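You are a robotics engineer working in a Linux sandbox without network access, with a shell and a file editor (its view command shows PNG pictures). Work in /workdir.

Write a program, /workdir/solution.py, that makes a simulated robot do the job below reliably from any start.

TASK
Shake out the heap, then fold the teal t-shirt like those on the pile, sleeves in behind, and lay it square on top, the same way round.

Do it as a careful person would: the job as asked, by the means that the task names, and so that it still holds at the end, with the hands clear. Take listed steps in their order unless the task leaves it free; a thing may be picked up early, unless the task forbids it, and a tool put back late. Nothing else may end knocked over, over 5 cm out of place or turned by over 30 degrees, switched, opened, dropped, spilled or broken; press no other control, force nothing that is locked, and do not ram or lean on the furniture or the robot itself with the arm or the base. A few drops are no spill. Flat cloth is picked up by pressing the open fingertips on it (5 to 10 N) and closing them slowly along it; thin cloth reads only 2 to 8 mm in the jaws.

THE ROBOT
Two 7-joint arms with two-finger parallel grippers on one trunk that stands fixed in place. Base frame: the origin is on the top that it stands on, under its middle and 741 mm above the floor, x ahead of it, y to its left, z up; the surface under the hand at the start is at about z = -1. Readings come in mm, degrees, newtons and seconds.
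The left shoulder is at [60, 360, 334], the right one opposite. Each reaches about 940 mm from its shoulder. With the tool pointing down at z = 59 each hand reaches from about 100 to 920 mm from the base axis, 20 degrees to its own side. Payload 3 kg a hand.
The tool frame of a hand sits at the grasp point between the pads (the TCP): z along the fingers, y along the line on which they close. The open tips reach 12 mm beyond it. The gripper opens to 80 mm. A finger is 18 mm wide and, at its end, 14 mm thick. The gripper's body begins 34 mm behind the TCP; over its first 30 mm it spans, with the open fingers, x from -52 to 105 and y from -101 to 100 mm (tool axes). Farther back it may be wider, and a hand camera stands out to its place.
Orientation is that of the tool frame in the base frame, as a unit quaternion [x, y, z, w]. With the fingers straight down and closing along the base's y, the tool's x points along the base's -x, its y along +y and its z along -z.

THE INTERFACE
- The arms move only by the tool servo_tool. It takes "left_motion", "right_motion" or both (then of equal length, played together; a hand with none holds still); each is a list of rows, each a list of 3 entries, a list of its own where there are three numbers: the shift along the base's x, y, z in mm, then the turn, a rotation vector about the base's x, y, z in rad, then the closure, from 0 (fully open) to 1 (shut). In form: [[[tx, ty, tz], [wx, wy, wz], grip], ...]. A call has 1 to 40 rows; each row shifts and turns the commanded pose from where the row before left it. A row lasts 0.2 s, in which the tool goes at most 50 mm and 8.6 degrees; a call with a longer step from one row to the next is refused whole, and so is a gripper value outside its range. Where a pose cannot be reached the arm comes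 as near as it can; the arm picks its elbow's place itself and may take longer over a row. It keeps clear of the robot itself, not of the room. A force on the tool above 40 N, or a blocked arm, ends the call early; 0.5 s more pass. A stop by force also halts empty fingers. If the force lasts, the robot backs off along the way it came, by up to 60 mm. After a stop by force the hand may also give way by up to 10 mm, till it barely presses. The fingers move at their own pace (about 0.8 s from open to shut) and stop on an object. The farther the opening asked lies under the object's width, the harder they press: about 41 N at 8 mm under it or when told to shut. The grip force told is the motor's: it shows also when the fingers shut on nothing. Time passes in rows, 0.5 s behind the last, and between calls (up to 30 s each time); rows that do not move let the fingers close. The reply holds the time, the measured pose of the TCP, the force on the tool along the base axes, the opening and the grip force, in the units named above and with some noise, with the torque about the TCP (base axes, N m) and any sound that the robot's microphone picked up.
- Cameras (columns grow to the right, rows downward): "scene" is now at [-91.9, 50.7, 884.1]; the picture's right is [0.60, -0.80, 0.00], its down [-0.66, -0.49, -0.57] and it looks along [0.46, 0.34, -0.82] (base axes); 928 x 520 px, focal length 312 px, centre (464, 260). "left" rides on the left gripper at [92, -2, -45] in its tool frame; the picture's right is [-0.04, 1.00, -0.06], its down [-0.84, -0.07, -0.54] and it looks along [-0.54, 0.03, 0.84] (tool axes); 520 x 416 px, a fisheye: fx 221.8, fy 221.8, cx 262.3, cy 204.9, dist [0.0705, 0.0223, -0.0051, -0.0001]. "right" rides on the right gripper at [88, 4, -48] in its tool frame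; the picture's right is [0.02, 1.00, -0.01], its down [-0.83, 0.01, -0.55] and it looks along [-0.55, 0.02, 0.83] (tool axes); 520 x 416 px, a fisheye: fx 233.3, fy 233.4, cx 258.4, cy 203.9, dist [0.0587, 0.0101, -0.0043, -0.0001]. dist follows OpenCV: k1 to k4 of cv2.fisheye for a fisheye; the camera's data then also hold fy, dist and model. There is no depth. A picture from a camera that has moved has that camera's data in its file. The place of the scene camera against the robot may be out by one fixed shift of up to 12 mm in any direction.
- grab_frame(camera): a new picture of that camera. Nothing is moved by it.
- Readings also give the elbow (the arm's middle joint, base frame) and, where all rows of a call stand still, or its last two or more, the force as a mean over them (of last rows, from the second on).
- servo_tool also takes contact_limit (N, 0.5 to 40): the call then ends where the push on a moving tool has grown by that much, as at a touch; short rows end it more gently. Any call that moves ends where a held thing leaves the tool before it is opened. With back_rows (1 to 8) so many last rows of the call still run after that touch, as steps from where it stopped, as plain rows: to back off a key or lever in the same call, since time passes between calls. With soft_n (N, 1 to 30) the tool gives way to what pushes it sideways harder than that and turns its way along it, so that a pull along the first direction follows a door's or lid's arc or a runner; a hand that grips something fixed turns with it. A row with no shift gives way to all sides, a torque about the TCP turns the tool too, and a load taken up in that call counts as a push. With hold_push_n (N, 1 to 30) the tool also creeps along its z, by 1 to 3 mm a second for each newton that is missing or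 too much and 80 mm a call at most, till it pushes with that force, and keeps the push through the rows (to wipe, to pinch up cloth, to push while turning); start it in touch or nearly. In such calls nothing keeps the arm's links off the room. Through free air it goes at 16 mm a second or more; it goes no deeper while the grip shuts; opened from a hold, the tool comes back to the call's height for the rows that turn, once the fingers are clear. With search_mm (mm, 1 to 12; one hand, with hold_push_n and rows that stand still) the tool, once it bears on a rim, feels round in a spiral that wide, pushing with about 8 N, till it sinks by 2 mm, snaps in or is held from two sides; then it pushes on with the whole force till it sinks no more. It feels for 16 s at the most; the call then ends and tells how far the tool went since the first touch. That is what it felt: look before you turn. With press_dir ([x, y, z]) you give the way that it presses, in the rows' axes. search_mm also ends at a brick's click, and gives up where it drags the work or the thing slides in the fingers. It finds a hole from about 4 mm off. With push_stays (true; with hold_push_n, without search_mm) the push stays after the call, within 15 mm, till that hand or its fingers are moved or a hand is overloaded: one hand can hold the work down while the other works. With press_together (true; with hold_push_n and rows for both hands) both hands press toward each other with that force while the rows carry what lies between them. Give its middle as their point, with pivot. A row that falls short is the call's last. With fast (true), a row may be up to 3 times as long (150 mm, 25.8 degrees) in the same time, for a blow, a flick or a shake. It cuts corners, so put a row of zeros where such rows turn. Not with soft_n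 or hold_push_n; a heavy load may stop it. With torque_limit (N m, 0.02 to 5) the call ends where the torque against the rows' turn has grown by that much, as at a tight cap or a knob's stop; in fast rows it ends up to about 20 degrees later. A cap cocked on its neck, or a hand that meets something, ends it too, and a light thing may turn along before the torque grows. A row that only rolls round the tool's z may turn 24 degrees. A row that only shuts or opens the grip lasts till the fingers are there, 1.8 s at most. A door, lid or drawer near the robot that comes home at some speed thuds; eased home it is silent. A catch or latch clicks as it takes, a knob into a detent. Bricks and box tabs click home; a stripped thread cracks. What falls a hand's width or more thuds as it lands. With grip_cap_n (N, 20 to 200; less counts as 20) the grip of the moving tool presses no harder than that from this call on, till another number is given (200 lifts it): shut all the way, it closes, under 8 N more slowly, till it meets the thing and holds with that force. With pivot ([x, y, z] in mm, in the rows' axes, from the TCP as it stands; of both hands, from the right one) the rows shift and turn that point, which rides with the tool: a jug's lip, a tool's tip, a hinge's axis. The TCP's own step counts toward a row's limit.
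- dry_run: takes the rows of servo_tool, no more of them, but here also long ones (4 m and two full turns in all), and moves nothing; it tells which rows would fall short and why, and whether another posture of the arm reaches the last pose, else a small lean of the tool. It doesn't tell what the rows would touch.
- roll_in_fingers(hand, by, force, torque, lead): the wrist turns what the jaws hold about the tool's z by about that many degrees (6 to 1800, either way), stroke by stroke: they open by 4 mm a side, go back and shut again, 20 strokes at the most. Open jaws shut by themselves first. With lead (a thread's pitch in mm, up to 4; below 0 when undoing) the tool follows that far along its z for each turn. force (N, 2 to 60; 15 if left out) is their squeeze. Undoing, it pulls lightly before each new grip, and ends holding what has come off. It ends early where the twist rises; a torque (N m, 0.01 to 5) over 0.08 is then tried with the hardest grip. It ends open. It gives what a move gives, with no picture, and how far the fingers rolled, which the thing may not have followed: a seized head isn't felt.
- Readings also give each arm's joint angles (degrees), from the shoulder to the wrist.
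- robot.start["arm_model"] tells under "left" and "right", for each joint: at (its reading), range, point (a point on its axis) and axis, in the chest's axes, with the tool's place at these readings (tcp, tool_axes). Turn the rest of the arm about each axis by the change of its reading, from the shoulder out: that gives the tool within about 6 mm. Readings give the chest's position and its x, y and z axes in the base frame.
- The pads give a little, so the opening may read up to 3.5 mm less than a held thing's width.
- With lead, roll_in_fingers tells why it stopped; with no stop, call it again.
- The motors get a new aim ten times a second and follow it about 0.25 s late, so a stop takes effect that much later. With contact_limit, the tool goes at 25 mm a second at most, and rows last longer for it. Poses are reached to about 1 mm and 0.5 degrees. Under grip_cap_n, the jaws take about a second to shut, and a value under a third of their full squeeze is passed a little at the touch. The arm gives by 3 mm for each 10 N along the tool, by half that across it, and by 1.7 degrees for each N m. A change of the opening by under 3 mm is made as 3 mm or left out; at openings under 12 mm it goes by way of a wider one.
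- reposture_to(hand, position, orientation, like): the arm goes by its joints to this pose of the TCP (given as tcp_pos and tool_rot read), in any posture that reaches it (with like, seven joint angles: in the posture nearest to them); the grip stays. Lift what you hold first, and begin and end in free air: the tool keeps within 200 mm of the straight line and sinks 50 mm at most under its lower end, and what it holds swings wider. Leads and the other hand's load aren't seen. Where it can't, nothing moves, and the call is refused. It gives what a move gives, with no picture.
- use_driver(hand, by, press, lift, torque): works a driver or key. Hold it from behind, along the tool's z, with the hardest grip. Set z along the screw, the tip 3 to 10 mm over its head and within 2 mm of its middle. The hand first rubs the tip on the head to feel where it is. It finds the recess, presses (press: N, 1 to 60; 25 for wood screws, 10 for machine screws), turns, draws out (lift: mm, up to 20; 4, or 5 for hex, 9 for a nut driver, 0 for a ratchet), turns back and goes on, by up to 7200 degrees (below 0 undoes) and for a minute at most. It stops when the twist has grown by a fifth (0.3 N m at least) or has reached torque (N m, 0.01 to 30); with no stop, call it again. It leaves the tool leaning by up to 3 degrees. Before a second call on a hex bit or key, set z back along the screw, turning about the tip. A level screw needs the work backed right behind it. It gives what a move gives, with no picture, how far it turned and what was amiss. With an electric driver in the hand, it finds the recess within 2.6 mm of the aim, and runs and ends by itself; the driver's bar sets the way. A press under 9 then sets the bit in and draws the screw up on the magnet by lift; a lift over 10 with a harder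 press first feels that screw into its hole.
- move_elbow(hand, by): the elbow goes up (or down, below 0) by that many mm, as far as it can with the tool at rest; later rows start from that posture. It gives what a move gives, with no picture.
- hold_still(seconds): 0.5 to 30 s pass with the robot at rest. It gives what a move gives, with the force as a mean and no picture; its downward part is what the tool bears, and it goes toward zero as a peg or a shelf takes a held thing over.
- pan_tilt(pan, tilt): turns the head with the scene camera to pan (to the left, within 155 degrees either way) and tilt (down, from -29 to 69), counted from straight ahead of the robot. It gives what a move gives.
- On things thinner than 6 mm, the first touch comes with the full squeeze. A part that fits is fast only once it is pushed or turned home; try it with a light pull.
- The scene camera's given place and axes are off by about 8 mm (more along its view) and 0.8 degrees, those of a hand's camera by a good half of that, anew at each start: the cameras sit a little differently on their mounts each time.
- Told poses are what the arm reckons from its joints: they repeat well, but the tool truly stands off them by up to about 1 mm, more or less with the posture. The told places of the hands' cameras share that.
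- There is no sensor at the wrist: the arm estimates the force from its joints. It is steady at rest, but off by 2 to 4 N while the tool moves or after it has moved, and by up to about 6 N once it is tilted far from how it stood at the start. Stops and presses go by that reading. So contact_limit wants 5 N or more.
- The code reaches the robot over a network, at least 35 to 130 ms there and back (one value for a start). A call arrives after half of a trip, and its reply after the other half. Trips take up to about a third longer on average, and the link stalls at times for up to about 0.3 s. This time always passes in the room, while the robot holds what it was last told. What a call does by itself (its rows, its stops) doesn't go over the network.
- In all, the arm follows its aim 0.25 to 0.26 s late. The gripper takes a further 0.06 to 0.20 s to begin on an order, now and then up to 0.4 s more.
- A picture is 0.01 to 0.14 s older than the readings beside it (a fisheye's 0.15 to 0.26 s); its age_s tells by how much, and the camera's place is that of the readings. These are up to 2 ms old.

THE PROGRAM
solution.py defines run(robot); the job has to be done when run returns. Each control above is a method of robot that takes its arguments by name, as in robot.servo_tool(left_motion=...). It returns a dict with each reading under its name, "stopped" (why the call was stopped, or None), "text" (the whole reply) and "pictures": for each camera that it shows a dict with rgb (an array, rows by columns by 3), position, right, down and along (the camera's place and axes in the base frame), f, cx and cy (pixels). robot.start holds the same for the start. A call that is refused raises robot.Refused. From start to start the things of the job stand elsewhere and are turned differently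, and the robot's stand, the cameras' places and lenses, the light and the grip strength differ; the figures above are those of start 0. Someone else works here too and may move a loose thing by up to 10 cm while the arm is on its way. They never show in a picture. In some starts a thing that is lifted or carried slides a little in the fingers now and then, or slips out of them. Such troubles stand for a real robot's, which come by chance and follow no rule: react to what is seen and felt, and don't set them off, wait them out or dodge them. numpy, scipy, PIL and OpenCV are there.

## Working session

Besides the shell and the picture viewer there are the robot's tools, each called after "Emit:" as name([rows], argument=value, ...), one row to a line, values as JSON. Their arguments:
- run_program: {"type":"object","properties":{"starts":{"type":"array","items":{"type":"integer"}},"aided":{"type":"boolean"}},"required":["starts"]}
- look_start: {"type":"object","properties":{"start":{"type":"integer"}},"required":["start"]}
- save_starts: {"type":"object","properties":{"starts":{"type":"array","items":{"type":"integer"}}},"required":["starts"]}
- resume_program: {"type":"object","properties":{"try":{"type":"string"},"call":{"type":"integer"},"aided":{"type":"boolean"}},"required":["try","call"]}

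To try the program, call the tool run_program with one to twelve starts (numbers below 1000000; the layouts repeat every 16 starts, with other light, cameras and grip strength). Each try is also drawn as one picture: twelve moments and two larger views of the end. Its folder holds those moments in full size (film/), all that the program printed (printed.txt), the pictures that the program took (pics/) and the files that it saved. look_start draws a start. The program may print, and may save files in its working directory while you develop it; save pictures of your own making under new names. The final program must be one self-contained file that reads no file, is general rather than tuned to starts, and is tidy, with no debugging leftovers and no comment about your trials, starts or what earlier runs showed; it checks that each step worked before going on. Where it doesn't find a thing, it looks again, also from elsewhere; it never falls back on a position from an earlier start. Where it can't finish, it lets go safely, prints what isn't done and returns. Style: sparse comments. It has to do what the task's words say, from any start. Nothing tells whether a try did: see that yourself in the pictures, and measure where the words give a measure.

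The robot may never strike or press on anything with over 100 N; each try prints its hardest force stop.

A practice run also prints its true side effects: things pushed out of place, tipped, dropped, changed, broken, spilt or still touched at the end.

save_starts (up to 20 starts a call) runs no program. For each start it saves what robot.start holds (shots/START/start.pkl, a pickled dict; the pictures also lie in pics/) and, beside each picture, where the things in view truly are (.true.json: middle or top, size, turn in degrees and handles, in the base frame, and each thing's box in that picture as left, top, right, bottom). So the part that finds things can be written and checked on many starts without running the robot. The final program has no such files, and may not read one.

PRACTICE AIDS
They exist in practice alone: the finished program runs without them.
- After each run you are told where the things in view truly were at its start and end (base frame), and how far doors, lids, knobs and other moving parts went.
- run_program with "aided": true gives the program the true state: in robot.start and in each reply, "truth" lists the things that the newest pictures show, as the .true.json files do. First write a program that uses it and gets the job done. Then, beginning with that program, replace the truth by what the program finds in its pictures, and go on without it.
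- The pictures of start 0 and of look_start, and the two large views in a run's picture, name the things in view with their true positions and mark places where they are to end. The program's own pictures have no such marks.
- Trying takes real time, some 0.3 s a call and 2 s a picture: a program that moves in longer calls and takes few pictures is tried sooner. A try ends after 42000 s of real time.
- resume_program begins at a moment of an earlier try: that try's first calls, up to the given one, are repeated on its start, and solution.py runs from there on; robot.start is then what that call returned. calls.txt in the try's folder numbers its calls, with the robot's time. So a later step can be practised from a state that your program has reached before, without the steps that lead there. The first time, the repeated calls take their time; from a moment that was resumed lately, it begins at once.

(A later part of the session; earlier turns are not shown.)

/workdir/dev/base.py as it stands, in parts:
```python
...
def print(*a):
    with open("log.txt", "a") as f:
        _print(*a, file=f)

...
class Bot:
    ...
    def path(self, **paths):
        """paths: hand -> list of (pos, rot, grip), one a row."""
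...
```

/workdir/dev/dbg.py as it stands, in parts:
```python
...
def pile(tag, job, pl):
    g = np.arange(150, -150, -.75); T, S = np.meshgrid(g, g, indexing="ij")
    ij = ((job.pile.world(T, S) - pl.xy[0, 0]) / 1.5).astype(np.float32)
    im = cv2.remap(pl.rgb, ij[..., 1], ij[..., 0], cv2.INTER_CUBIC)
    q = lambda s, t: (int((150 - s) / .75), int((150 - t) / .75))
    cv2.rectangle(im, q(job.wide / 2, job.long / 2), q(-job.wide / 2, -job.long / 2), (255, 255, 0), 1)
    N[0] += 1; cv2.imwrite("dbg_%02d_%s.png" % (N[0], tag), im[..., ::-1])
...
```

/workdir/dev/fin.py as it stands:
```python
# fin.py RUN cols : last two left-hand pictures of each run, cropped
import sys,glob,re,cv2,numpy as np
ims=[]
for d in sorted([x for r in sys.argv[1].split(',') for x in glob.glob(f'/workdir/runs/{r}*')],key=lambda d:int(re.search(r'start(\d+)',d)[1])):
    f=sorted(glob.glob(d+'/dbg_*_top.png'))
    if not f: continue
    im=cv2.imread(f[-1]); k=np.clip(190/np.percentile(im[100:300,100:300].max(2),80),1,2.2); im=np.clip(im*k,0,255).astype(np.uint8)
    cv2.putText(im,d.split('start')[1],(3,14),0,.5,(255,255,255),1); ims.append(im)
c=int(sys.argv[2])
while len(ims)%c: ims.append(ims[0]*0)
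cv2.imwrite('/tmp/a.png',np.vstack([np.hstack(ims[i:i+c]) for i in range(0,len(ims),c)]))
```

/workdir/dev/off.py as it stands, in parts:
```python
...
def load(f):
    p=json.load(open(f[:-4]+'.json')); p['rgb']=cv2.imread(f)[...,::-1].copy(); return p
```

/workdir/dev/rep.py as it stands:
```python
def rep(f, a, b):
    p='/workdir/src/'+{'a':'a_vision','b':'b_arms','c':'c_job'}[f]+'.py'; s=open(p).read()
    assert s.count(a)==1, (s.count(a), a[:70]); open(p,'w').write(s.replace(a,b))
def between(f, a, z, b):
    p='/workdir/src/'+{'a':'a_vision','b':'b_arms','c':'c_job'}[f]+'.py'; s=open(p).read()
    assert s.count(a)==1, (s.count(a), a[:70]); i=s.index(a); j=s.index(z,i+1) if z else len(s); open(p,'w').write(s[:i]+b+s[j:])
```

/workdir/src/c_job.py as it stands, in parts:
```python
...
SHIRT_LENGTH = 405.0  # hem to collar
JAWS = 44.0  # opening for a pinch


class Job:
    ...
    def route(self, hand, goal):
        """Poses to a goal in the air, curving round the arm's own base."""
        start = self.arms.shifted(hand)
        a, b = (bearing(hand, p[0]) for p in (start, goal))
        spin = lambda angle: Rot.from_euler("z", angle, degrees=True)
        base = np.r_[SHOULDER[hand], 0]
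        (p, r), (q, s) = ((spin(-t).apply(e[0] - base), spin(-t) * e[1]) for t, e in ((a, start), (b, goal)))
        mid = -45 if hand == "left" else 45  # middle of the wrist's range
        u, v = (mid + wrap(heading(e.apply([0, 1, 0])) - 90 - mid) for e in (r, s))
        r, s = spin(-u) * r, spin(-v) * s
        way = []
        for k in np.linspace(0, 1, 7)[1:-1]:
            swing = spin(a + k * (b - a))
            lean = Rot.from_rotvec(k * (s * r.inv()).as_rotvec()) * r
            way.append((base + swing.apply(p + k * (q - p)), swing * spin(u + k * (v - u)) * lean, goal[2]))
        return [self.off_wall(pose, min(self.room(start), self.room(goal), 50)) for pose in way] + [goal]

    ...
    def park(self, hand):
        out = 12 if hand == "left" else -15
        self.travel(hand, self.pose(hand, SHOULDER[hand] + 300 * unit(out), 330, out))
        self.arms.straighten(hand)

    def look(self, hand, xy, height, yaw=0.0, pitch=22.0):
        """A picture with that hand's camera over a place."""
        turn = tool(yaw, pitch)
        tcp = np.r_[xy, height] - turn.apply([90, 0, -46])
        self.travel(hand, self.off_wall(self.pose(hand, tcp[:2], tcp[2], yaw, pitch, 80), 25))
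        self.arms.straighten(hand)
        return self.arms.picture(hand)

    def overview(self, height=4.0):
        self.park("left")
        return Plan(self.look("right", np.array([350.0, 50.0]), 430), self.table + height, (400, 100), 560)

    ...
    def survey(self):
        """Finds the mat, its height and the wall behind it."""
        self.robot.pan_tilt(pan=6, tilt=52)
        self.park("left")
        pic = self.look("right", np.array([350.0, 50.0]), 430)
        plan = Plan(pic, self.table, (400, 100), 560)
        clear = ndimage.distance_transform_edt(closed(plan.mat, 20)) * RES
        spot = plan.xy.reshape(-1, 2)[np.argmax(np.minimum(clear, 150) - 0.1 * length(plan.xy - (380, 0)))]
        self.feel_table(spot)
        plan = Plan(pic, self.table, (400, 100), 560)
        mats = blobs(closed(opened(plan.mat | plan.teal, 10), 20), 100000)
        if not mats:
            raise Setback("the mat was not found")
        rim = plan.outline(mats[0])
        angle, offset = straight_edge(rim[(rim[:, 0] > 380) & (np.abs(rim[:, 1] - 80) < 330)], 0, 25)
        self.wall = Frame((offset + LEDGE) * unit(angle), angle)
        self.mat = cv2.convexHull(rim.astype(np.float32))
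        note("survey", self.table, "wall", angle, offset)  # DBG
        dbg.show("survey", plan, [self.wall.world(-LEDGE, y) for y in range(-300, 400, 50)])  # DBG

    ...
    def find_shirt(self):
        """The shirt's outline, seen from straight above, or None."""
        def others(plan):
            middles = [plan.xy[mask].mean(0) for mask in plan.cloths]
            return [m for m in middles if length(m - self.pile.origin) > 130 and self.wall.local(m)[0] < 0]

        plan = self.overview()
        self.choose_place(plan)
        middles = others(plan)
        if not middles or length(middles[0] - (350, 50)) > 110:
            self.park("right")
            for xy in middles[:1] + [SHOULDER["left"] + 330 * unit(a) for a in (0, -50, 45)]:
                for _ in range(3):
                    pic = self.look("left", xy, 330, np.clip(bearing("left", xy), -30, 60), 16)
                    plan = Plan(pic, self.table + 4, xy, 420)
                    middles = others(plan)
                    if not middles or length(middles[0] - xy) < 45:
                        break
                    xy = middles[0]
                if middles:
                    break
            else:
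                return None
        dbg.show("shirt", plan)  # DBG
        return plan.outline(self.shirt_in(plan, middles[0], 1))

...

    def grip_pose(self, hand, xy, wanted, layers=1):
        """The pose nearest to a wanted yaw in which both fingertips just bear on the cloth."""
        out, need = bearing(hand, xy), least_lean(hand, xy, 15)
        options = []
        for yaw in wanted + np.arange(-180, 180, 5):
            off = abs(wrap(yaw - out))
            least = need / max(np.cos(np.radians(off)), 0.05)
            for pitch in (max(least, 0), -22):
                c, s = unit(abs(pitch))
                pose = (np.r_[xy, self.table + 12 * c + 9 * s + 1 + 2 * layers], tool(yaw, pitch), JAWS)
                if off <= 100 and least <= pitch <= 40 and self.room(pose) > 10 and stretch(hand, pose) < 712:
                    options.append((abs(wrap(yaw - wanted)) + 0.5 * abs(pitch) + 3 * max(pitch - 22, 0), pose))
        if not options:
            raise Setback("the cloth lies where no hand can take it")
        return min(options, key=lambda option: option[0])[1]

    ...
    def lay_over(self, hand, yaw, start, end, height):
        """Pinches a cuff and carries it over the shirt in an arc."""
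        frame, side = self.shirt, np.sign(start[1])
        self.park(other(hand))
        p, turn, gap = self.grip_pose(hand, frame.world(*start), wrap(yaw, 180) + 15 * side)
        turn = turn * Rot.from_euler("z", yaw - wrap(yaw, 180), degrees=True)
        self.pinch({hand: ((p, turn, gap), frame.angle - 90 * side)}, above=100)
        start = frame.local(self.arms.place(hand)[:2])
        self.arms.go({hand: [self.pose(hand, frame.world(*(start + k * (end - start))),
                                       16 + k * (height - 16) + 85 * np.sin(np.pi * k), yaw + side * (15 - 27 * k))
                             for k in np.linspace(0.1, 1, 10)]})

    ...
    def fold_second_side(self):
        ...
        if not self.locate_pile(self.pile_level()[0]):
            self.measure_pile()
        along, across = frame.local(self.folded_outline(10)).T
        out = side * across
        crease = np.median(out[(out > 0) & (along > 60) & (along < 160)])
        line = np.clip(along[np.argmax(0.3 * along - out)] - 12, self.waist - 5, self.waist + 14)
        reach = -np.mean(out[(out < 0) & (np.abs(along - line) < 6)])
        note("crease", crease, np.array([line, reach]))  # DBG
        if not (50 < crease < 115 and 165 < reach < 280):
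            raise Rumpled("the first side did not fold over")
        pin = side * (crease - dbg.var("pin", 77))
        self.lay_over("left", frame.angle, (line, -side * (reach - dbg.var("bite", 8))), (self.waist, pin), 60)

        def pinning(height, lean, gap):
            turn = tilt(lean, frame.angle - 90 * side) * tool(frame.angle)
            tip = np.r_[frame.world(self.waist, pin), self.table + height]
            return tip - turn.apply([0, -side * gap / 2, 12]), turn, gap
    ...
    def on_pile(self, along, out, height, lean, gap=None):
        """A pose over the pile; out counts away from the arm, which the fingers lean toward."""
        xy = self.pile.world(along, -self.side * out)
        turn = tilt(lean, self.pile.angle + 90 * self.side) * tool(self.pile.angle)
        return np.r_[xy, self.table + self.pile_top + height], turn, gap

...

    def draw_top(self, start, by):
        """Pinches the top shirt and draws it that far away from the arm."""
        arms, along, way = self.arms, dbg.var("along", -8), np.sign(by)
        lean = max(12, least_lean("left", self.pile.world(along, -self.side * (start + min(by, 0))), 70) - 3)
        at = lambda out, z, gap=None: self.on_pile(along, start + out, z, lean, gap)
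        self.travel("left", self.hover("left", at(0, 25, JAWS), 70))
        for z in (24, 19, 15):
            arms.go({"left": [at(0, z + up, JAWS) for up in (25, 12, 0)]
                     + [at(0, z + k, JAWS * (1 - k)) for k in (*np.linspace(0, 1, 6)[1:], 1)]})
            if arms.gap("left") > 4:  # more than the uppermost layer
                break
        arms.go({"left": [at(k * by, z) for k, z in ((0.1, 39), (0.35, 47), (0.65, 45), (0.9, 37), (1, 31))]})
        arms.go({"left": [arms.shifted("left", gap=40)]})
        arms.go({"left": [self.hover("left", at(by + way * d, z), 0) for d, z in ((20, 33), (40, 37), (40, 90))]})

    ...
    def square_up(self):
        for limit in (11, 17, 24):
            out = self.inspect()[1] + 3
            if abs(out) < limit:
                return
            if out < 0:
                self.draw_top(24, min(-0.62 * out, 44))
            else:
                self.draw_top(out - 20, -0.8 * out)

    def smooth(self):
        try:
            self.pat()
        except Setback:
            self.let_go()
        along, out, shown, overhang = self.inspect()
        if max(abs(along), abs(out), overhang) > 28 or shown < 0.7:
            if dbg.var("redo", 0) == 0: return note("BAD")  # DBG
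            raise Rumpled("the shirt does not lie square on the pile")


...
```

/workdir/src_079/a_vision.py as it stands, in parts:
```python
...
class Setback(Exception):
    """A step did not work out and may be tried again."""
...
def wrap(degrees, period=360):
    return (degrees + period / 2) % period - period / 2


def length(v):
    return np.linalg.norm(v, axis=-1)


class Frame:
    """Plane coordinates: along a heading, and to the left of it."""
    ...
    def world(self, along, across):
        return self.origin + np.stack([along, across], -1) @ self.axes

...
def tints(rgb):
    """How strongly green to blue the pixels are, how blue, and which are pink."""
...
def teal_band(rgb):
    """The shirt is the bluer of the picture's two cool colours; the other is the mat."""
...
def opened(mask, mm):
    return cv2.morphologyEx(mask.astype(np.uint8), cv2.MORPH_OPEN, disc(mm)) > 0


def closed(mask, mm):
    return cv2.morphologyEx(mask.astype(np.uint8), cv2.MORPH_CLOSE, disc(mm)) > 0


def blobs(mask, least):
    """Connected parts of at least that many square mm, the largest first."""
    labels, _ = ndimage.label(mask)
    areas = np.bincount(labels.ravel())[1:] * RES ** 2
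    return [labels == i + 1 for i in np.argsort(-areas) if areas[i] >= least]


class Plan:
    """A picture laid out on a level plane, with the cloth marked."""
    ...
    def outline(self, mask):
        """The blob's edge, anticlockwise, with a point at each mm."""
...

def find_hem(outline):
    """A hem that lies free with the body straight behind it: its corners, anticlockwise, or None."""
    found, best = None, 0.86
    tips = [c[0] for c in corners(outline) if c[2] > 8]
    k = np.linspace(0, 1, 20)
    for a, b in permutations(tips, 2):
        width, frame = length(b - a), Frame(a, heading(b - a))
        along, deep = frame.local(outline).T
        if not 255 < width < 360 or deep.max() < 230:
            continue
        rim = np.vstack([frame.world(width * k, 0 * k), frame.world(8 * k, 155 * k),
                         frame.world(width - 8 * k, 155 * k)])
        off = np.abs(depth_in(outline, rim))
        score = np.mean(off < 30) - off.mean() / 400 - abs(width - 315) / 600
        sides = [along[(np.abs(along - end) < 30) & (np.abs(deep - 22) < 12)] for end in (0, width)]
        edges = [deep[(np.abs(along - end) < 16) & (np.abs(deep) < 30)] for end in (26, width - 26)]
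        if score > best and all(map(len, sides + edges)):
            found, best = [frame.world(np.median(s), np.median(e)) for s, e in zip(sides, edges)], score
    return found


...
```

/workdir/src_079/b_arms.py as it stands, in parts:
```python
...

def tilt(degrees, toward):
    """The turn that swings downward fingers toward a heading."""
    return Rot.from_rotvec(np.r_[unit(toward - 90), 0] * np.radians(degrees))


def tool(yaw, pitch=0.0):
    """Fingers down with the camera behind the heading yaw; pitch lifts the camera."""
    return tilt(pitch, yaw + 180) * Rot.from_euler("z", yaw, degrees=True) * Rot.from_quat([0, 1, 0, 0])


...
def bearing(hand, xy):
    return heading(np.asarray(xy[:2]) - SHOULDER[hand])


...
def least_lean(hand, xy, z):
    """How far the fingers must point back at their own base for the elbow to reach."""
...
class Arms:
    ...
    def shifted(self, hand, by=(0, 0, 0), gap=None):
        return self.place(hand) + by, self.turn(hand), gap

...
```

```bash
cd /workdir; python3 dev/r.py 082; grep -h off_wall runs/082*/log.txt | sort -k3 -n | tail -5; python3 dev/fin.py 082 4
```

```text
== 147 
    chk76/0 taut211 taut212 slv[231,230] neck[212,4] c1=73[120,225] pk212x163
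    print 2 -46 shown 94 over 32 top 36 | (-113,38)(-116,-99)(92,-113)(68,54) top 83 tip(13,50) neck(88,-50)
    print 2 3 shown 93 over 23 top 27 | (-110,76)(-115,-77)(91,-76)(83,75) top 71 tip(11,50) neck(90,-6)
    print -0 4 shown 94 over 15 top 16 | (-113,80)(-116,-78)(87,-80)(83,82) top 54 tip(11,51) neck(92,-5)
== 148 
    chk84/0 taut211 taut212 slv[248,224] neck[222,-8] jaws90 c1=86[125,232] pk222x172
    print 2 -63 shown 89 over 40 top 41 | (-108,42)(-115,-102)(102,-125)(81,47) top 70 tip(9,29) neck(92,-58)
    print 0 -19 shown 94 over 22 top 33 | (-109,81)(-114,-81)(96,-98)(79,78) top 66 tip(8,31) neck(92,-16)
    print -2 -18 shown 96 over 19 top 19 | (-114,80)(-115,-82)(95,-99)(83,76) top 54 tip(8,32) neck(94,-16)
== 149 
    chk93/0 taut202 taut205 slv[227,240] neck[220,4] c1=87[115,242] pk220x168
    print -0 -55 shown 89 over 28 top 34 | (-93,45)(-119,-105)(110,-103)(70,58) top 89 tip(9,56) neck(84,-59)
    print 1 -30 shown 95 over 22 top 29 | (-87,70)(-118,-95)(94,-100)(75,70) top 73 tip(10,55) neck(87,-37)
    print -0 -28 shown 93 over 21 top 30 | (-97,60)(-118,-95)(95,-99)(71,74) top 64 tip(9,53) neck(90,-38)
    print -2 -21 shown 92 over 19 top 21 | (-88,75)(-118,-93)(89,-98)(77,76) top 60 tip(8,53) neck(90,-29)
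== 150 
    chk100/0 taut204 taut204 slv[235,248]N neck[215,-25] c1=73[114,259] pk215x175
    print -0 -67 shown 84 over 35 top 40 | (-101,43)(-109,-110)(99,-124)(64,52) top 93 tip(13,27) neck(88,-59)
    print 1 -4 shown 98 over 27 top 29 | (-105,97)(-103,-73)(96,-78)(84,100) top 73 tip(14,68) neck(92,2)
    print -1 -2 shown 98 over 24 top 16 | (-104,101)(-112,-67)(95,-79)(86,101) top 58 tip(14,68) neck(92,3)
== 152 
    chk100/0 taut211 taut229 taut228 slv[255,215] neck[217,-9] c1=68[122,240] pk217x168
    print 5 -34 shown 98 over 23 top 36 | (-98,55)(-101,-99)(101,-103)(94,48) top 82 tip(20,49) neck(99,-29)
    print 6 -5 shown 95 over 19 top 35 | (-99,71)(-108,-84)(108,-81)(91,73) top 72 tip(21,47) neck(98,-5)
    print 3 -5 shown 97 over 14 top 24 | (-102,77)(-109,-85)(106,-85)(91,74) top 55 tip(20,49) neck(103,-7)
== 153 
    chk93/0 taut215 taut220 slv[241,240] neck[215,9] c1=86[109,234] pk215x164
    print -0 -48 shown 89 over 33 top 41 | (-111,-106)(114,-103)(77,48)(-109,41) top 92 tip(17,54) neck(92,-56)
    print -1 -18 shown 94 over 18 top 35 | (-111,-95)(101,-90)(83,67)(-107,72) top 74 tip(17,52) neck(93,-26)
    print -1 -17 shown 95 over 16 top 22 | (-112,-95)(101,-91)(85,72)(-112,72) top 60 tip(17,53) neck(95,-24)
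== 154 
    chk100/0 taut215 taut213 slv[230,235] neck[216,21] c1=74[117,223] pk216x161
    print 10 -43 shown 92 over 34 top 39 | (-107,46)(-102,-98)(116,-78)(76,60) top 74 tip(14,44) neck(95,-28)
    print 8 -4 shown 94 over 20 top 30 | (-108,68)(-107,-82)(101,-76)(86,80) top 71 tip(8,42) neck(96,-1)
    print 6 -4 shown 97 over 12 top 18 | (-111,75)(-102,-88)(102,-78)(86,85) top 53 tip(8,42) neck(101,-1)
== 155 
    chk92/0 taut216 taut214 slv[243,229] neck[212,1] c1=78[110,235] pk212x174
    print 1 -52 shown 92 over 40 top 37 | (-91,53)(-114,-104)(93,-122)(73,47) top 84 tip(20,32) neck(89,-55)
    print 3 -8 shown 89 over 19 top 29 | (-93,85)(-117,-89)(88,-97)(88,72) top 70 tip(20,33) neck(91,-12)
    print 4 -7 shown 90 over 16 top 17 | (-94,88)(-118,-90)(82,-103)(87,76) top 51 tip(20,34) neck(93,-13)
== 156 
    chk98/0 taut208 taut205 slv[224,243] neck[214,9] c1=78[113,231] pk214x165
    print 2 -65 shown 85 over 35 top 33 | (-92,49)(-111,-99)(106,-110)(68,44) top 97 tip(17,35) neck(89,-63)
    print -2 -2 shown 92 over 20 top 27 | (-92,101)(-111,-54)(84,-86)(88,86) top 82 tip(19,73) neck(89,-13)
    print -3 -3 shown 94 over 18 top 17 | (-98,99)(-110,-60)(82,-89)(90,86) top 64 tip(19,73) neck(92,-14)
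== 157 
    chk98/0 taut166 taut200 taut198 slv[232,236] neck[216,0] jaws49 c1=77[104,240] pk216x170
    print 1 -30 shown 95 over 23 top 41 | (-108,50)(-109,-102)(99,-106)(77,67) top 84 tip(24,39) neck(95,-24)
    print 2 -5 shown 94 over 19 top 34 | (-110,66)(-109,-91)(102,-87)(82,79) top 73 tip(25,38) neck(93,-2)
    print 0 -5 shown 96 over 16 top 21 | (-116,67)(-111,-91)(101,-85)(81,84) top 57 tip(25,38) neck(96,0)
== 158 
    chk100/0 taut204 taut203 slv[221,237] neck[210,8] c1=65[104,230] pk210x167
    print 2 -15 shown 75 over 39 top 42 | (-113,41)(-101,-88)(85,-97)(61,71) top 87 tip(9,39) neck(82,-29)
    print -5 -3 shown 92 over 30 top 34 | (-113,53)(-103,-87)(79,-93)(69,73) top 74 tip(8,35) neck(83,-19)
    print -7 -0 shown 94 over 21 top 25 | (-111,72)(-102,-89)(78,-92)(83,64) top 55 tip(7,36) neck(84,-17)
== 159 
    chk100/0 taut208 taut207 slv[230,248] neck[216,9] c1=72[103,246] pk216x173
    print 4 -35 shown 97 over 33 top 35 | (-100,68)(-109,-94)(99,-115)(81,54) top 94 tip(26,32) neck(94,-37)
    print 4 -2 shown 94 over 20 top 29 | (-98,79)(-108,-74)(95,-99)(82,77) top 77 tip(31,34) neck(95,-6)
    print 4 -2 shown 96 over 20 top 16 | (-100,85)(-110,-75)(94,-100)(89,78) top 62 tip(32,34) neck(99,-9)
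off_wall 25 60.5
off_wall 50 62.7
off_wall 50 82.5
off_wall 50 83.9
off_wall 25 151.3
```

View /tmp/a.png

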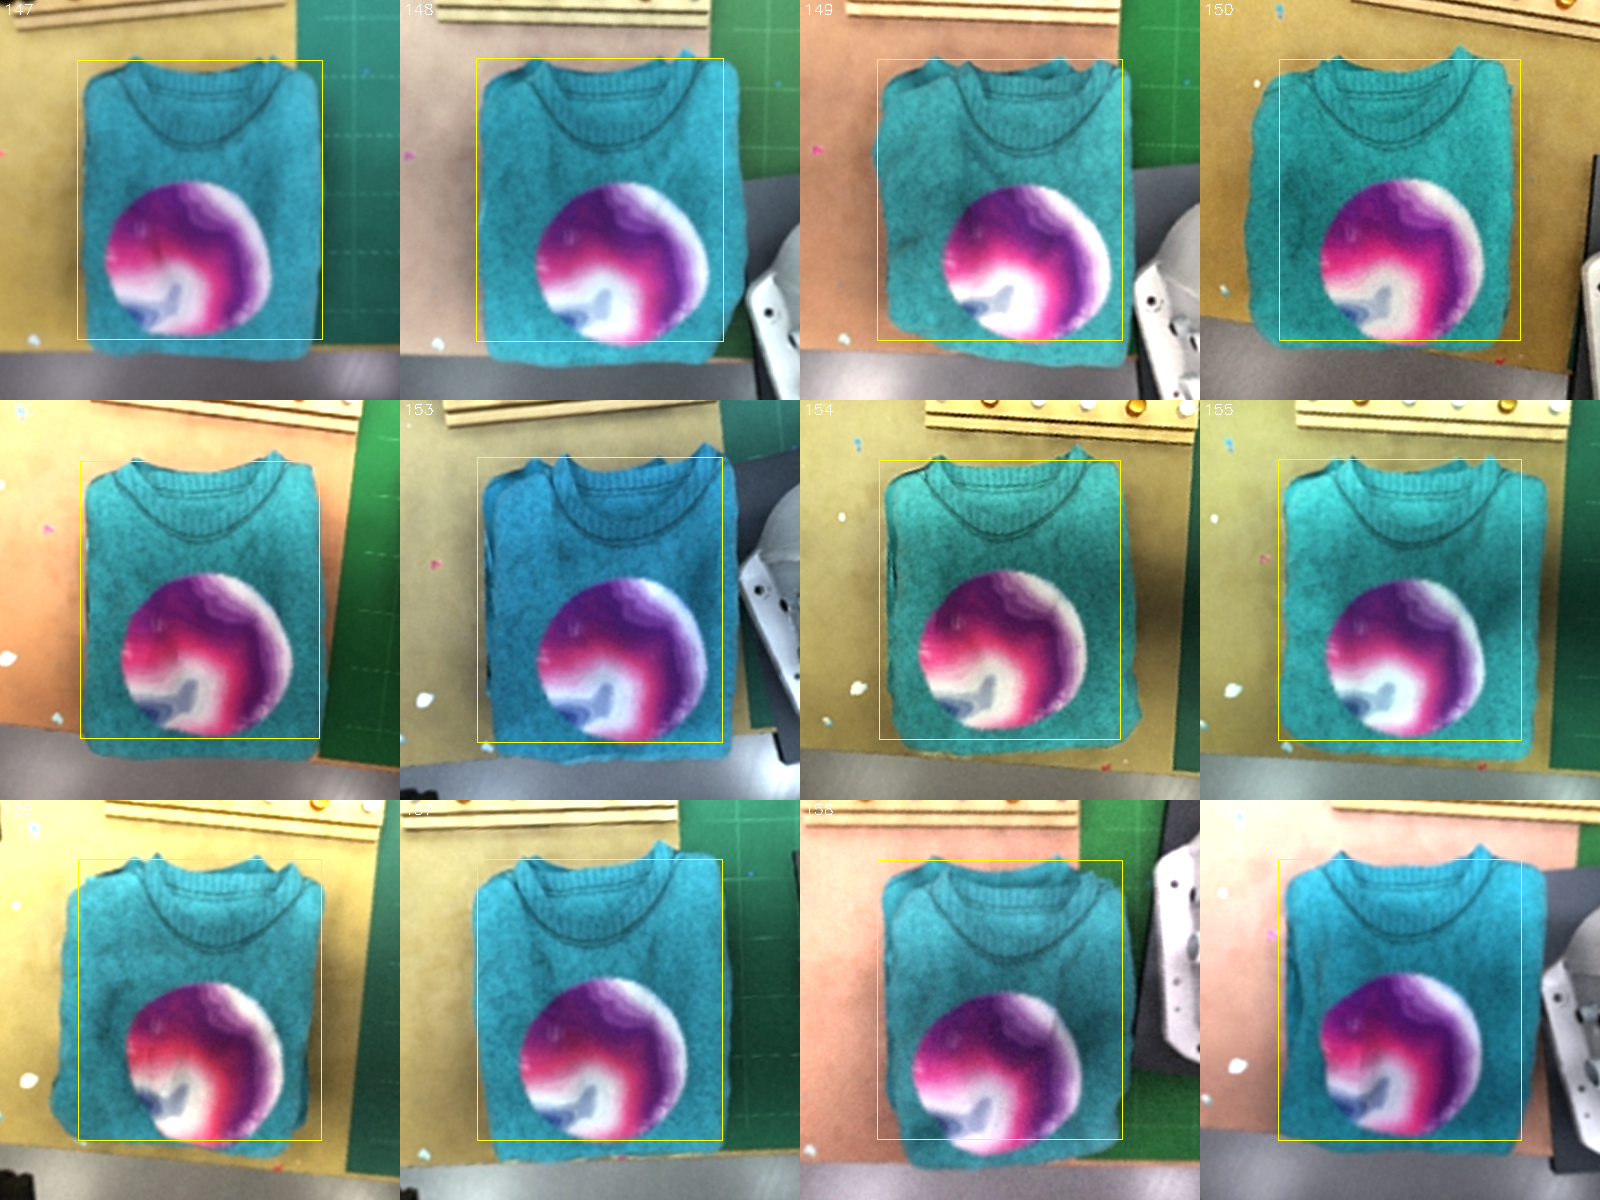

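```bash
cd /workdir && for s in 147 149 150 156 158; do grep "piletruth" runs/082_start$s/log.txt | tail -2; grep "^pile" runs/082_start$s/log.txt | tail -1; done; python3 - <<'E'
import json,glob
seen=set()
for f in glob.glob('/workdir/shots/*/pics/*.true.json'):
    d=json.load(open(f))
    for t in (d if isinstance(d,list) else d.get('things',[])):
        if 'teal' in t['name'] and t['name'] not in seen: seen.add(t['name']); print(t)
E
```

```text
   piletruth corners (-114,70,15)(-115,-69,16)(88,-94,12)(89,92,14) top 35
   piletruth corners (-111,-57,5)(88,-91,11)(98,93,12)(-103,80,3) top 15
pile [-42.9, 4.3] [127.5, 648.8] -3.6 209.2 183.7 33.0
   piletruth corners (-109,64,19)(-112,-75,13)(91,-98,27)(89,89,14) top 34
   piletruth corners (-100,74,2)(-108,-63,3)(92,-95,9)(100,90,11) top 13
pile [-43.0, 3.1] [142.6, 559.4] -5.2 210.0 183.8 37.0
   piletruth corners (-103,76,2)(-110,-62,3)(89,-94,9)(98,90,11) top 14
   piletruth corners (-114,66,15)(-114,-74,14)(88,-95,11)(90,88,13) top 33
pile [-42.5, 2.1] [106.1, 612.8] 5.5 210.1 180.5 34.0
   piletruth corners (-113,69,23)(-111,-70,20)(90,-87,17)(91,93,17) top 38
   piletruth corners (-102,79,7)(-108,-59,8)(92,-90,14)(99,95,15) top 18
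pile [-42.7, 2.1] [-15.7, 652.6] 9.6 210.7 182.4 34.0
   piletruth corners (-110,65,10)(-111,-72,8)(93,-96,8)(92,89,10) top 30
   piletruth corners (-106,-60,-1)(92,-93,6)(103,91,-9)(-99,78,-1) top 10
pile [-42.5, 3.3] [-64.5, 565.5] 9.1 209.5 183.3 31.0
{'name': 'teal t-shirt', 'centre': [516.0, 381.0, 27.0], 'corners': [[409.0, 417.0, -1.0], [580.0, 270.0, 4.0], [620.0, 351.0, -3.0], [432.0, 469.0, -1.0]], 'top_z': 106.0, 'own_corners': [[438.0, 365.0, -3.0], [509.0, 383.0, -3.0], [579.0, 290.0, -4.0], [451.0, 449.0, -4.0]], 'lies_open': 0.21, 'neck': [602.0, 370.0, 0.0], 'box': [424, 235, 498, 289]}
{'name': 'folded teal t-shirt', 'centre': [145.0, 555.0, 23.0], 'corners': [[38.0, 633.0, 23.0], [25.0, 495.0, 23.0], [225.0, 454.0, 29.0], [242.0, 639.0, 31.0]], 'top_z': 34.0, 'box': [394, 291, 434, 327]}
```

```bash
cd /workdir && cat > dev/st.py <<'E'
# st.py RUNS : final statistics from truth
import sys,glob,re,numpy as np
rows=[]
for d in sorted([x for r in sys.argv[1].split(',') for x in glob.glob(f'/workdir/runs/{r}*')],key=lambda d:int(re.search(r'start(\d+)',d)[1])):
    L=open(d+'/log.txt').read().splitlines()
    P=[l for l in L if l.startswith('print')]
    if not P: continue
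    t=[l for l in L if l.startswith('   truth')][-1]
    c=np.array(re.findall(r'\((-?\d+),(-?\d+),(-?\d+)\)',t),float)
    k=c[:4]; o=k[k[:,1]>0]; i=k[k[:,1]<0]; f=k[k[:,0]<0]; n=k[k[:,0]>0]
    pt=float([l for l in L if l.startswith('pile ')][-1].split()[-1]); tab=float([l for l in L if l.startswith('survey')][-1].split()[1])
    c1=float([l for l in L if l.startswith('crease')][-1].split()[1]); pk=float([l for l in L if l.startswith('packet')][-1].split()[-1])
    mid=(o[:,1].mean()+i[:,1].mean())/2
    rows.append([int(d.split('start')[1]),c1,pk,float(P[0].split()[2]),o[:,1].mean()-i[:,1].mean(),np.ptp(k[:,1]),o[:,1].max(),i[:,1].min(),f[:,0].min(),c[8,0],c[8,1],c[8,1]-mid,np.degrees(np.arctan2(n[:,1].mean()-f[:,1].mean(),200)),float(t.split('top')[1].split()[0])-pt-tab,float(P[-1].split()[4])])
print('start    c1    pk first  wmean  wmax outer inner  fold neckx necky  nrel  turn thick shown')
R=np.array(rows)
for r in (list(R) if len(sys.argv)>2 else [])+[R.mean(0),R.std(0),R.min(0),R.max(0)]: print(' '.join('%5.0f'%x for x in r))
E
python3 dev/st.py 077,078_start12,082 all
```

```text
start    c1    pk first  wmean  wmax outer inner  fold neckx necky  nrel  turn thick shown
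  112    82   175   -42   169   177    88   -89  -118    95    -4    -2     1    27    94
  113    80   159   -58   171   175    89   -86  -112    90    -5    -4     1    27    96
  114    80   172   -27   170   180    81   -99  -111    97    -3     4    -1    26    98
  115    75   174   -51   174   183    98   -85  -112    97    15     5    -2    29    98
  116    77   163   -27   156   161    82   -79  -104   106    -3    -2     1    28    96
  117    76   162   -45   158   175    76   -99  -114    95   -12    -3    -5    29    96
  118    72   165   -34   160   171    85   -86  -112   103     8     6    -2    30    98
  119   105   172   -94   169   191   104   -87  -118    93   -20   -31    -6    25    99
  120    83   174   -40   172   180    99   -81  -113    95    13     6     1    29    99
  121    81   164   -52   164   170    80   -90  -117    91   -15    -9    -2    24   100
  122    86   168   -68   182   185   108   -77  -108    99    10    -4     1    33    97
  123    84   174   -56   172   191    98   -93  -110   107    -7    -6    -5    24    97
  124    64   142   -14   145   150    72   -78  -115    88     0     4    -1    27    98
  125    79   158   -43   166   175    87   -88  -112    91   -19   -17    -2    26    94
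  126    82   165   -53   162   166    79   -87  -115    96    -3    -1    -1    27    97
  127    80   169   -42   174   183    92   -91  -121    92    -1    -1     2    24    99
  147    74   164   -46   160   162    82   -80  -116    92    -5    -6     0    26    95
  148    87   172   -63   168   179    80   -99  -115    94   -16   -10    -3    26    96
  149    88   168   -56   171   174    76   -98  -118    90   -29   -19    -1    29    93
  150    74   175   -68   174   180   101   -79  -112    92     3   -11    -2    30    99
  152    68   168   -34   160   162    77   -85  -109   103    -7    -2    -0    22    97
  153    86   165   -48   165   167    72   -95  -112    95   -24   -14     1    25    95
  154    74   161   -44   163   173    85   -88  -111   101    -1     0     3    28    97
  155    78   174   -52   178   191    88  -103  -118    93   -13    -6    -4    26    90
  156    79   165   -66   167   188    99   -89  -110    92   -14   -23    -6    31    94
  157    77   171   -30   164   175    84   -91  -116    96     0     6     3    27    97
  158    65   167   -16   158   164    72   -92  -111    84   -17    -6    -2    34    94
  159    72   173   -36   169   185    85  -100  -110    99    -9    -6    -5    28    97
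  134    79   167   -47   167   175    86   -89  -113    95    -6    -5    -1    27    96
   17     8     7    17     7    10    10     7     4     5    11     9     3     3     2
  112    64   142   -94   145   150    72  -103  -121    84   -29   -31    -6    22    90
  159   105   175   -14   182   191   108   -77  -104   107    15     6     3    34   100
```

```bash
cd /workdir && for d in runs/082*; do echo -n "$(grep -o 'open [0-9.]*' $d/log.txt | sort -k2 -n | tail -1 | cut -c6-) "; done; echo; grep -l "off_wall 25 1\|off_wall 50 8\|off_wall 25 6" runs/082*/log.txt; grep -h -B2 -A3 "off_wall 25 151" runs/082*/log.txt | cut -c1-200; grep -h -A3 "off_wall 50 83" runs/082*/log.txt | cut -c1-200;  grep -h "^pile \|^error" runs/082_start15[6-9]/log.txt
```

```text
0.86 0.90 0.90 0.88 0.90 0.87 0.84 0.87 0.88 0.86 0.89 0.90 
runs/082_start148/log.txt
runs/082_start154/log.txt
runs/082_start157/log.txt
  .pinch<lay_over t=169/1008 l[398, 228, 12] g2.2 f[1, 1, 0] q[17, 20, 1, 159, -14, 1, 12] 
  .lay_over<fold_first_side t=172/1039 l[393, 10, 29] g2.2 f[0, 0, 1] q[38, 26, 7, 138, -12, 16, 62] 
off_wall 25 151.3
  .travel<look t=174/1062 r[436, -212, 320] g79.9 f[0, 0, -1] q[1, -11, 17, 130, 9, 82, 14] 
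   truth corners (278,126,9)(335,-182,11)(457,-119,-3)(479,111,11) top 61 own (278,104,8)(278,-102,18)(335,-182,11)(386,34,28) neck (265,58,-2) open 0.38
  .travel<park t=177/1096 r[349, -438, 327] g79.9 f[0, 0, 0] q[-15, -47, -1, 160, 0, 67, 0] 
off_wall 50 83.9
off_wall 50 36.3
  .travel<lay_on_pile t=242/1511 l[-114, 736, 284] g10.1 f[0, 0, -1] q[-74, -25, -40, 146, -19, 56, -87] 
  .lay_on_pile<stack t=244/1557 l[-85, 565, 195] g9.8 f[-2, -1, -1] q[-71, 3, -45, 144, -10, 93, -99] 
error -6.0
pile [-42.7, 2.3] [-16.0, 652.7] 9.8 210.1 181.6 34.0
error -7.0
pile [-42.7, 2.1] [-15.7, 652.6] 9.6 210.7 182.4 34.0
error -5.0
error -6.0
error -7.0
error -5.0
pile [-43.5, 3.7] [60.2, 634.3] -8.4 211.5 184.3 33.0
error -4.0
pile [-43.5, 3.6] [60.1, 634.0] -8.5 210.8 183.6 33.0
error -4.0
error -5.0
error -5.0
error 1.0
pile [-42.5, 3.4] [-64.4, 565.6] 9.3 208.7 182.8 31.0
error 0.0
pile [-42.5, 3.3] [-64.5, 565.5] 9.1 209.5 183.3 31.0
error -3.0
error -4.0
error -3.0
error 1.0
pile [-42.9, 3.5] [57.9, 570.7] -4.6 211.2 183.2 36.0
error 3.0
pile [-42.9, 3.6] [58.1, 570.9] -4.5 210.2 181.9 36.0
error 2.0
error 4.0
error 3.0
```

```bash
cd /workdir && cat > /tmp/t.py <<'E'
import sys,glob,re,numpy as np
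sys.path.insert(0,'/workdir/dev'); from off import *
R=[]
for d in sorted([x for r in sys.argv[1].split(',') for x in glob.glob(f'/workdir/runs/{r}*')]):
    L=open(d+'/log.txt').read().splitlines()
    pl=[l for l in L if l.startswith('pile ')][-1]; v=[float(x) for x in re.findall(r'-?\d+\.\d',pl)]
    fr=Frame(v[2:4],v[4]); prev=None; g=[]; n=0
    for l in L:
        if l.startswith('  .draw_top'): g.append(float(re.search(r' g(\S+)',l)[1]))
        if l.startswith('   truth'): t=l
        if l.startswith('print'):
            out=float(l.split()[2]); c=np.array(re.findall(r'\((-?\d+),(-?\d+),(-?\d+)\)',t),float)
            if g:
                by=min(-.62*(prev+3),44); lean=max(12,least_lean('left',fr.world(-8,24),70)-3)
                R.append((lean,int(d.split('start')[1]),n,prev,by,out-prev,(out-prev)/by,c[8,1]-pn,c[:4,1].mean()-pm,out,c[8,1],c[:4,1].mean(),g[:-3])); n+=1
            prev,pn,pm=out,c[8,1],c[:4,1].mean(); g=[]
print('lean start n prev by shift eff dneck dbox out neck box gaps')
for r in sorted(R): print(*[('%.1f' if i==6 else '%.0f')%x for i,x in enumerate(r[:-1])],r[-1])
E
python3 /tmp/t.py 077,078_start12,082
```

```text
lean start n prev by shift eff dneck dbox out neck box gaps
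12 112 0 -42 24 40 1.6 30 17 -3 -4 -6 [3.4, 4.6]
12 114 0 -27 15 20 1.3 18 10 -8 -2 -8 [3.8, 7.0]
12 115 0 -51 30 63 2.1 65 39 12 16 5 [8.7]
12 118 0 -34 20 42 2.2 42 26 8 12 4 [3.2, 6.4]
12 119 0 -94 44 63 1.4 59 48 -31 -34 7 [7.2]
12 119 1 -31 17 14 0.8 17 5 -17 -17 12 [0.0, 3.2, 3.2]
12 120 0 -40 23 55 2.4 53 31 15 13 4 [7.8]
12 122 0 -68 40 71 1.8 67 50 3 10 16 [9.6]
12 123 0 -56 33 53 1.6 50 34 -3 -7 -2 [8.8]
12 124 0 -14 7 29 4.2 30 14 15 -3 -6 [7.3]
12 125 0 -43 25 41 1.7 41 23 -2 -15 -2 [8.6]
12 147 0 -46 27 50 1.8 44 30 3 -6 -0 [8.5]
12 150 0 -68 40 63 1.6 61 46 -5 2 12 [8.4]
12 152 0 -34 19 29 1.5 24 20 -6 -5 -5 [7.4]
12 154 0 -44 25 39 1.5 27 15 -5 -1 -2 [5.1]
12 155 0 -52 31 43 1.4 43 24 -9 -12 -7 [10.0]
12 156 0 -66 39 63 1.6 50 41 -3 -13 12 [8.4]
12 157 0 -30 17 24 1.5 22 14 -6 -2 -8 [8.8]
13 158 0 -16 8 12 1.5 10 5 -4 -19 -14 [4.1]
14 126 0 -53 31 50 1.6 49 26 -3 -3 -2 [8.5]
17 148 0 -63 37 44 1.2 42 30 -20 -16 -5 [3.1, 6.6]
18 113 0 -58 34 55 1.6 52 31 -3 -2 0 [9.0]
18 116 0 -27 15 18 1.2 13 11 -9 -3 -5 [8.4]
19 121 0 -52 30 37 1.2 37 23 -15 -15 -8 [6.8]
20 127 0 -42 24 36 1.5 35 22 -6 2 3 [3.5, 5.1]
20 149 0 -56 33 26 0.8 22 12 -30 -37 -14 [8.1]
20 149 1 -30 17 1 0.1 -1 -1 -29 -38 -15 [0.0, 2.2, 2.2]
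20 149 2 -29 16 7 0.5 9 5 -21 -29 -10 [2.2, 3.6, 5.5]
21 117 0 -45 26 33 1.3 34 17 -12 -13 -8 [7.3]
21 153 0 -48 28 29 1.0 30 18 -19 -26 -12 [3.8, 8.8]
21 159 0 -36 20 33 1.6 31 18 -3 -6 -4 [8.4]
```

```bash
cd /workdir && grep -h "^halved" runs/08[2]*/log.txt runs/077*/log.txt | sed 's/.*body //' | awk '{printf "%s ", $1}'; echo; cat > /tmp/t.py <<'E'
import sys,glob,re,os,numpy as np
sys.path.insert(0,'/workdir/dev'); from off import *
from multiprocessing import Pool
def f(fn):
    p=load(fn)
    if p['position'][2]<350 or '000_' in fn: return None
    pl=Plan(p,10,(390,50),300)
    a=sorted([int(b.sum()*2.25) for b in blobs(opened(pl.teal,10),1)],reverse=True)
    cool,hue,_=tints(pl.rgb); lo=teal_band(p['rgb'])[0]
    m=ndimage.binary_erosion(closed(pl.mat,10),iterations=4); t=ndimage.binary_erosion(pl.teal,iterations=4)
    hs=cv2.GaussianBlur(hue,(0,0),3)
    return fn[14:],a,float(lo-np.percentile(hs[m],99.5)),float(np.percentile(hs[t],2)-lo) if t.any() else 9
fs=sorted(sum([glob.glob(f'/workdir/runs/{r}*/pics/*_right.png') for r in ('080','082','077')],[]))
fs=[x for x in fs if int(os.path.basename(x)[:3])<135]
R=[r for r in Pool(8).map(f,fs) if r]
for r in sorted(R,key=lambda r:r[2])[:16]: print(r[0],r[1][:6],'%.3f %.3f'%r[2:])
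print(len(R))
E
python3 /tmp/t.py
```

```text
317.7 328.7 329.2 338.8 330.7 333.8 322.1 327.5 327.0 327.9 318.5 330.7 324.2 329.3 335.0 338.0 327.9 331.2 330.7 343.7 325.7 327.2 328.4 325.6 
082_start147/pics/029_right.png [11265, 175, 101] 0.097 0.096
082_start147/pics/090_right.png [73680, 175, 90] 0.101 0.114
082_start157/pics/102_right.png [35077, 3557] 0.104 0.180
082_start147/pics/123_right.png [25794, 101] 0.105 0.109
080_start146/pics/089_right.png [81150, 74] 0.109 0.108
080_start146/pics/114_right.png [57433, 74] 0.111 0.108
082_start147/pics/063_right.png [83047, 189, 74, 74, 74] 0.111 0.114
080_start146/pics/063_right.png [91206] 0.111 0.109
080_start146/pics/029_right.png [14571, 135] 0.113 0.084
082_start147/pics/006_right.png [11317, 119, 74] 0.115 0.094
080_start146/pics/127_right.png [28359, 132] 0.118 0.087
080_start146/pics/006_right.png [14611, 171] 0.119 0.091
082_start147/pics/111_right.png [51615, 164, 105, 74] 0.119 0.110
080_start138/pics/063_right.png [91809] 0.122 0.103
080_start141/pics/063_right.png [87630, 74] 0.127 0.115
080_start138/pics/114_right.png [57183, 101] 0.132 0.108
218
```

```bash
cd /workdir && python3 - <<'E'
import sys,re; sys.path.insert(0,'dev')
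from rep import *
rep('c','''        self.robot.pan_tilt(pan=6, tilt=52)
        self.park("left")
        pic = self.look("right", np.array([350.0, 50.0]), 430)
        plan = Plan(pic, self.table, (400, 100), 560)
''','''        self.robot.pan_tilt(pan=6, tilt=52)
        self.park("left")
        for aside in (0, 150, 300):
            pic = self.look("right", LOOKOUT - (0, aside), 430)
            plan = Plan(pic, self.table, (400, 100), 560)
            if find_mat(plan) is not None:
                break
        else:
            raise Setback("the mat was not found")
''')
rep('c','''        plan = Plan(pic, self.table, (400, 100), 560)
        mats = blobs(closed(opened(plan.mat | plan.teal, 10), 20), 100000)
        if not mats:
            raise Setback("the mat was not found")
        rim = plan.outline(mats[0])
''','''        rim = find_mat(Plan(pic, self.table, (400, 100), 560), 0)
''')
rep('c','''self.look("right", np.array([350.0, 50.0]), 430)''','''self.look("right", LOOKOUT, 430)''')
rep('c','''length(middles[0] - (350, 50))''','''length(middles[0] - LOOKOUT)''')
rep('c','''JAWS = 44.0  # opening for a pinch
''','''JAWS = 44.0  # opening for a pinch
LOOKOUT = np.array([350.0, 50.0])  # between the arms
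''')
rep('a','''def find_hem(outline):''','''def find_mat(plan, least=100000):
    mats = blobs(closed(opened(plan.mat | plan.teal, 10), 20), least)
    return plan.outline(mats[0]) if mats else None


def find_hem(outline):''')
rep('c','165 < reach < 280','165 < reach < 295')
between('c','    def draw_top(self','        at = lambda out','''    def lean_at(self, out):
        return max(12, least_lean("left", self.pile.world(0, -self.side * out), 70) - 3)

    def draw_top(self, start, by):
        """Pinches the top shirt and draws it that far away from the arm."""
        arms, way, lean = self.arms, np.sign(by), self.lean_at(start + min(by, 0))

''')
rep('c','''        at = lambda out, z, gap=None: self.on_pile(along, start + out, z, lean, gap)
''','''        def at(out, z, gap=None):
            return self.on_pile(-8, start + out, z, lean, gap)

''')
rep('c','''                self.draw_top(24, min(-0.62 * out, 44))
''','''                gain = np.interp(self.lean_at(24), (12, 20), (0.6, 0.76))  # the top rolls on beyond the pull
                self.draw_top(24, gain * min(-out, 72))
''')
rep('c','''max(abs(along), abs(out), overhang) > 28 or shown''','''max(abs(along), abs(out)) > 30 or overhang > 35 or shown''')
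rep('c','''        start = self.arms.shifted(hand)
        a, b = (bearing(hand, p[0]) for p in (start, goal))
        spin = lambda angle: Rot.from_euler("z", angle, degrees=True)
''','''        start = self.arms.shifted(hand)
        a, b = (bearing(hand, p[0]) for p in (start, goal))
''')
rep('c','''turn = turn * Rot.from_euler("z", yaw - wrap(yaw, 180), degrees=True)''','''turn = turn * spin(yaw - wrap(yaw, 180))''')
rep('b','''def tilt(degrees, toward):''','''def spin(degrees):
    return Rot.from_euler("z", degrees, degrees=True)


def tilt(degrees, toward):''')
rep('b','''Rot.from_euler("z", yaw, degrees=True) * Rot''','''spin(yaw) * Rot''')
rep('c','''    def grip_pose(self, hand, xy, wanted, layers=1):''','''    def grip_pose(self, hand, xy, wanted):''')
rep('c','''9 * s + 1 + 2 * layers]''','''9 * s + 3]''')
E
grep -n "grip_pose(" src/c_job.py | cut -c1-140; python3 dev/clean.py && python3 dev/lint.py
```

```text
185:    def grip_pose(self, hand, xy, wanted):
302:        p, turn, gap = self.hover(hand, self.grip_pose(hand, xy, bearing(hand, xy)), floor)
343:        grips = {h: self.grip_pose(h, spots[h], across - turn) for h, turn in zip(HANDS, (135, 45))}
449:        self.pinch({h: (self.grip_pose(h, c + inset, across - turn), heading(inset))
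524:        p, turn, gap = self.grip_pose(hand, frame.world(*start), wrap(yaw, 180) + 15 * side)
1071 lines, longest 119
unused globals set()
```

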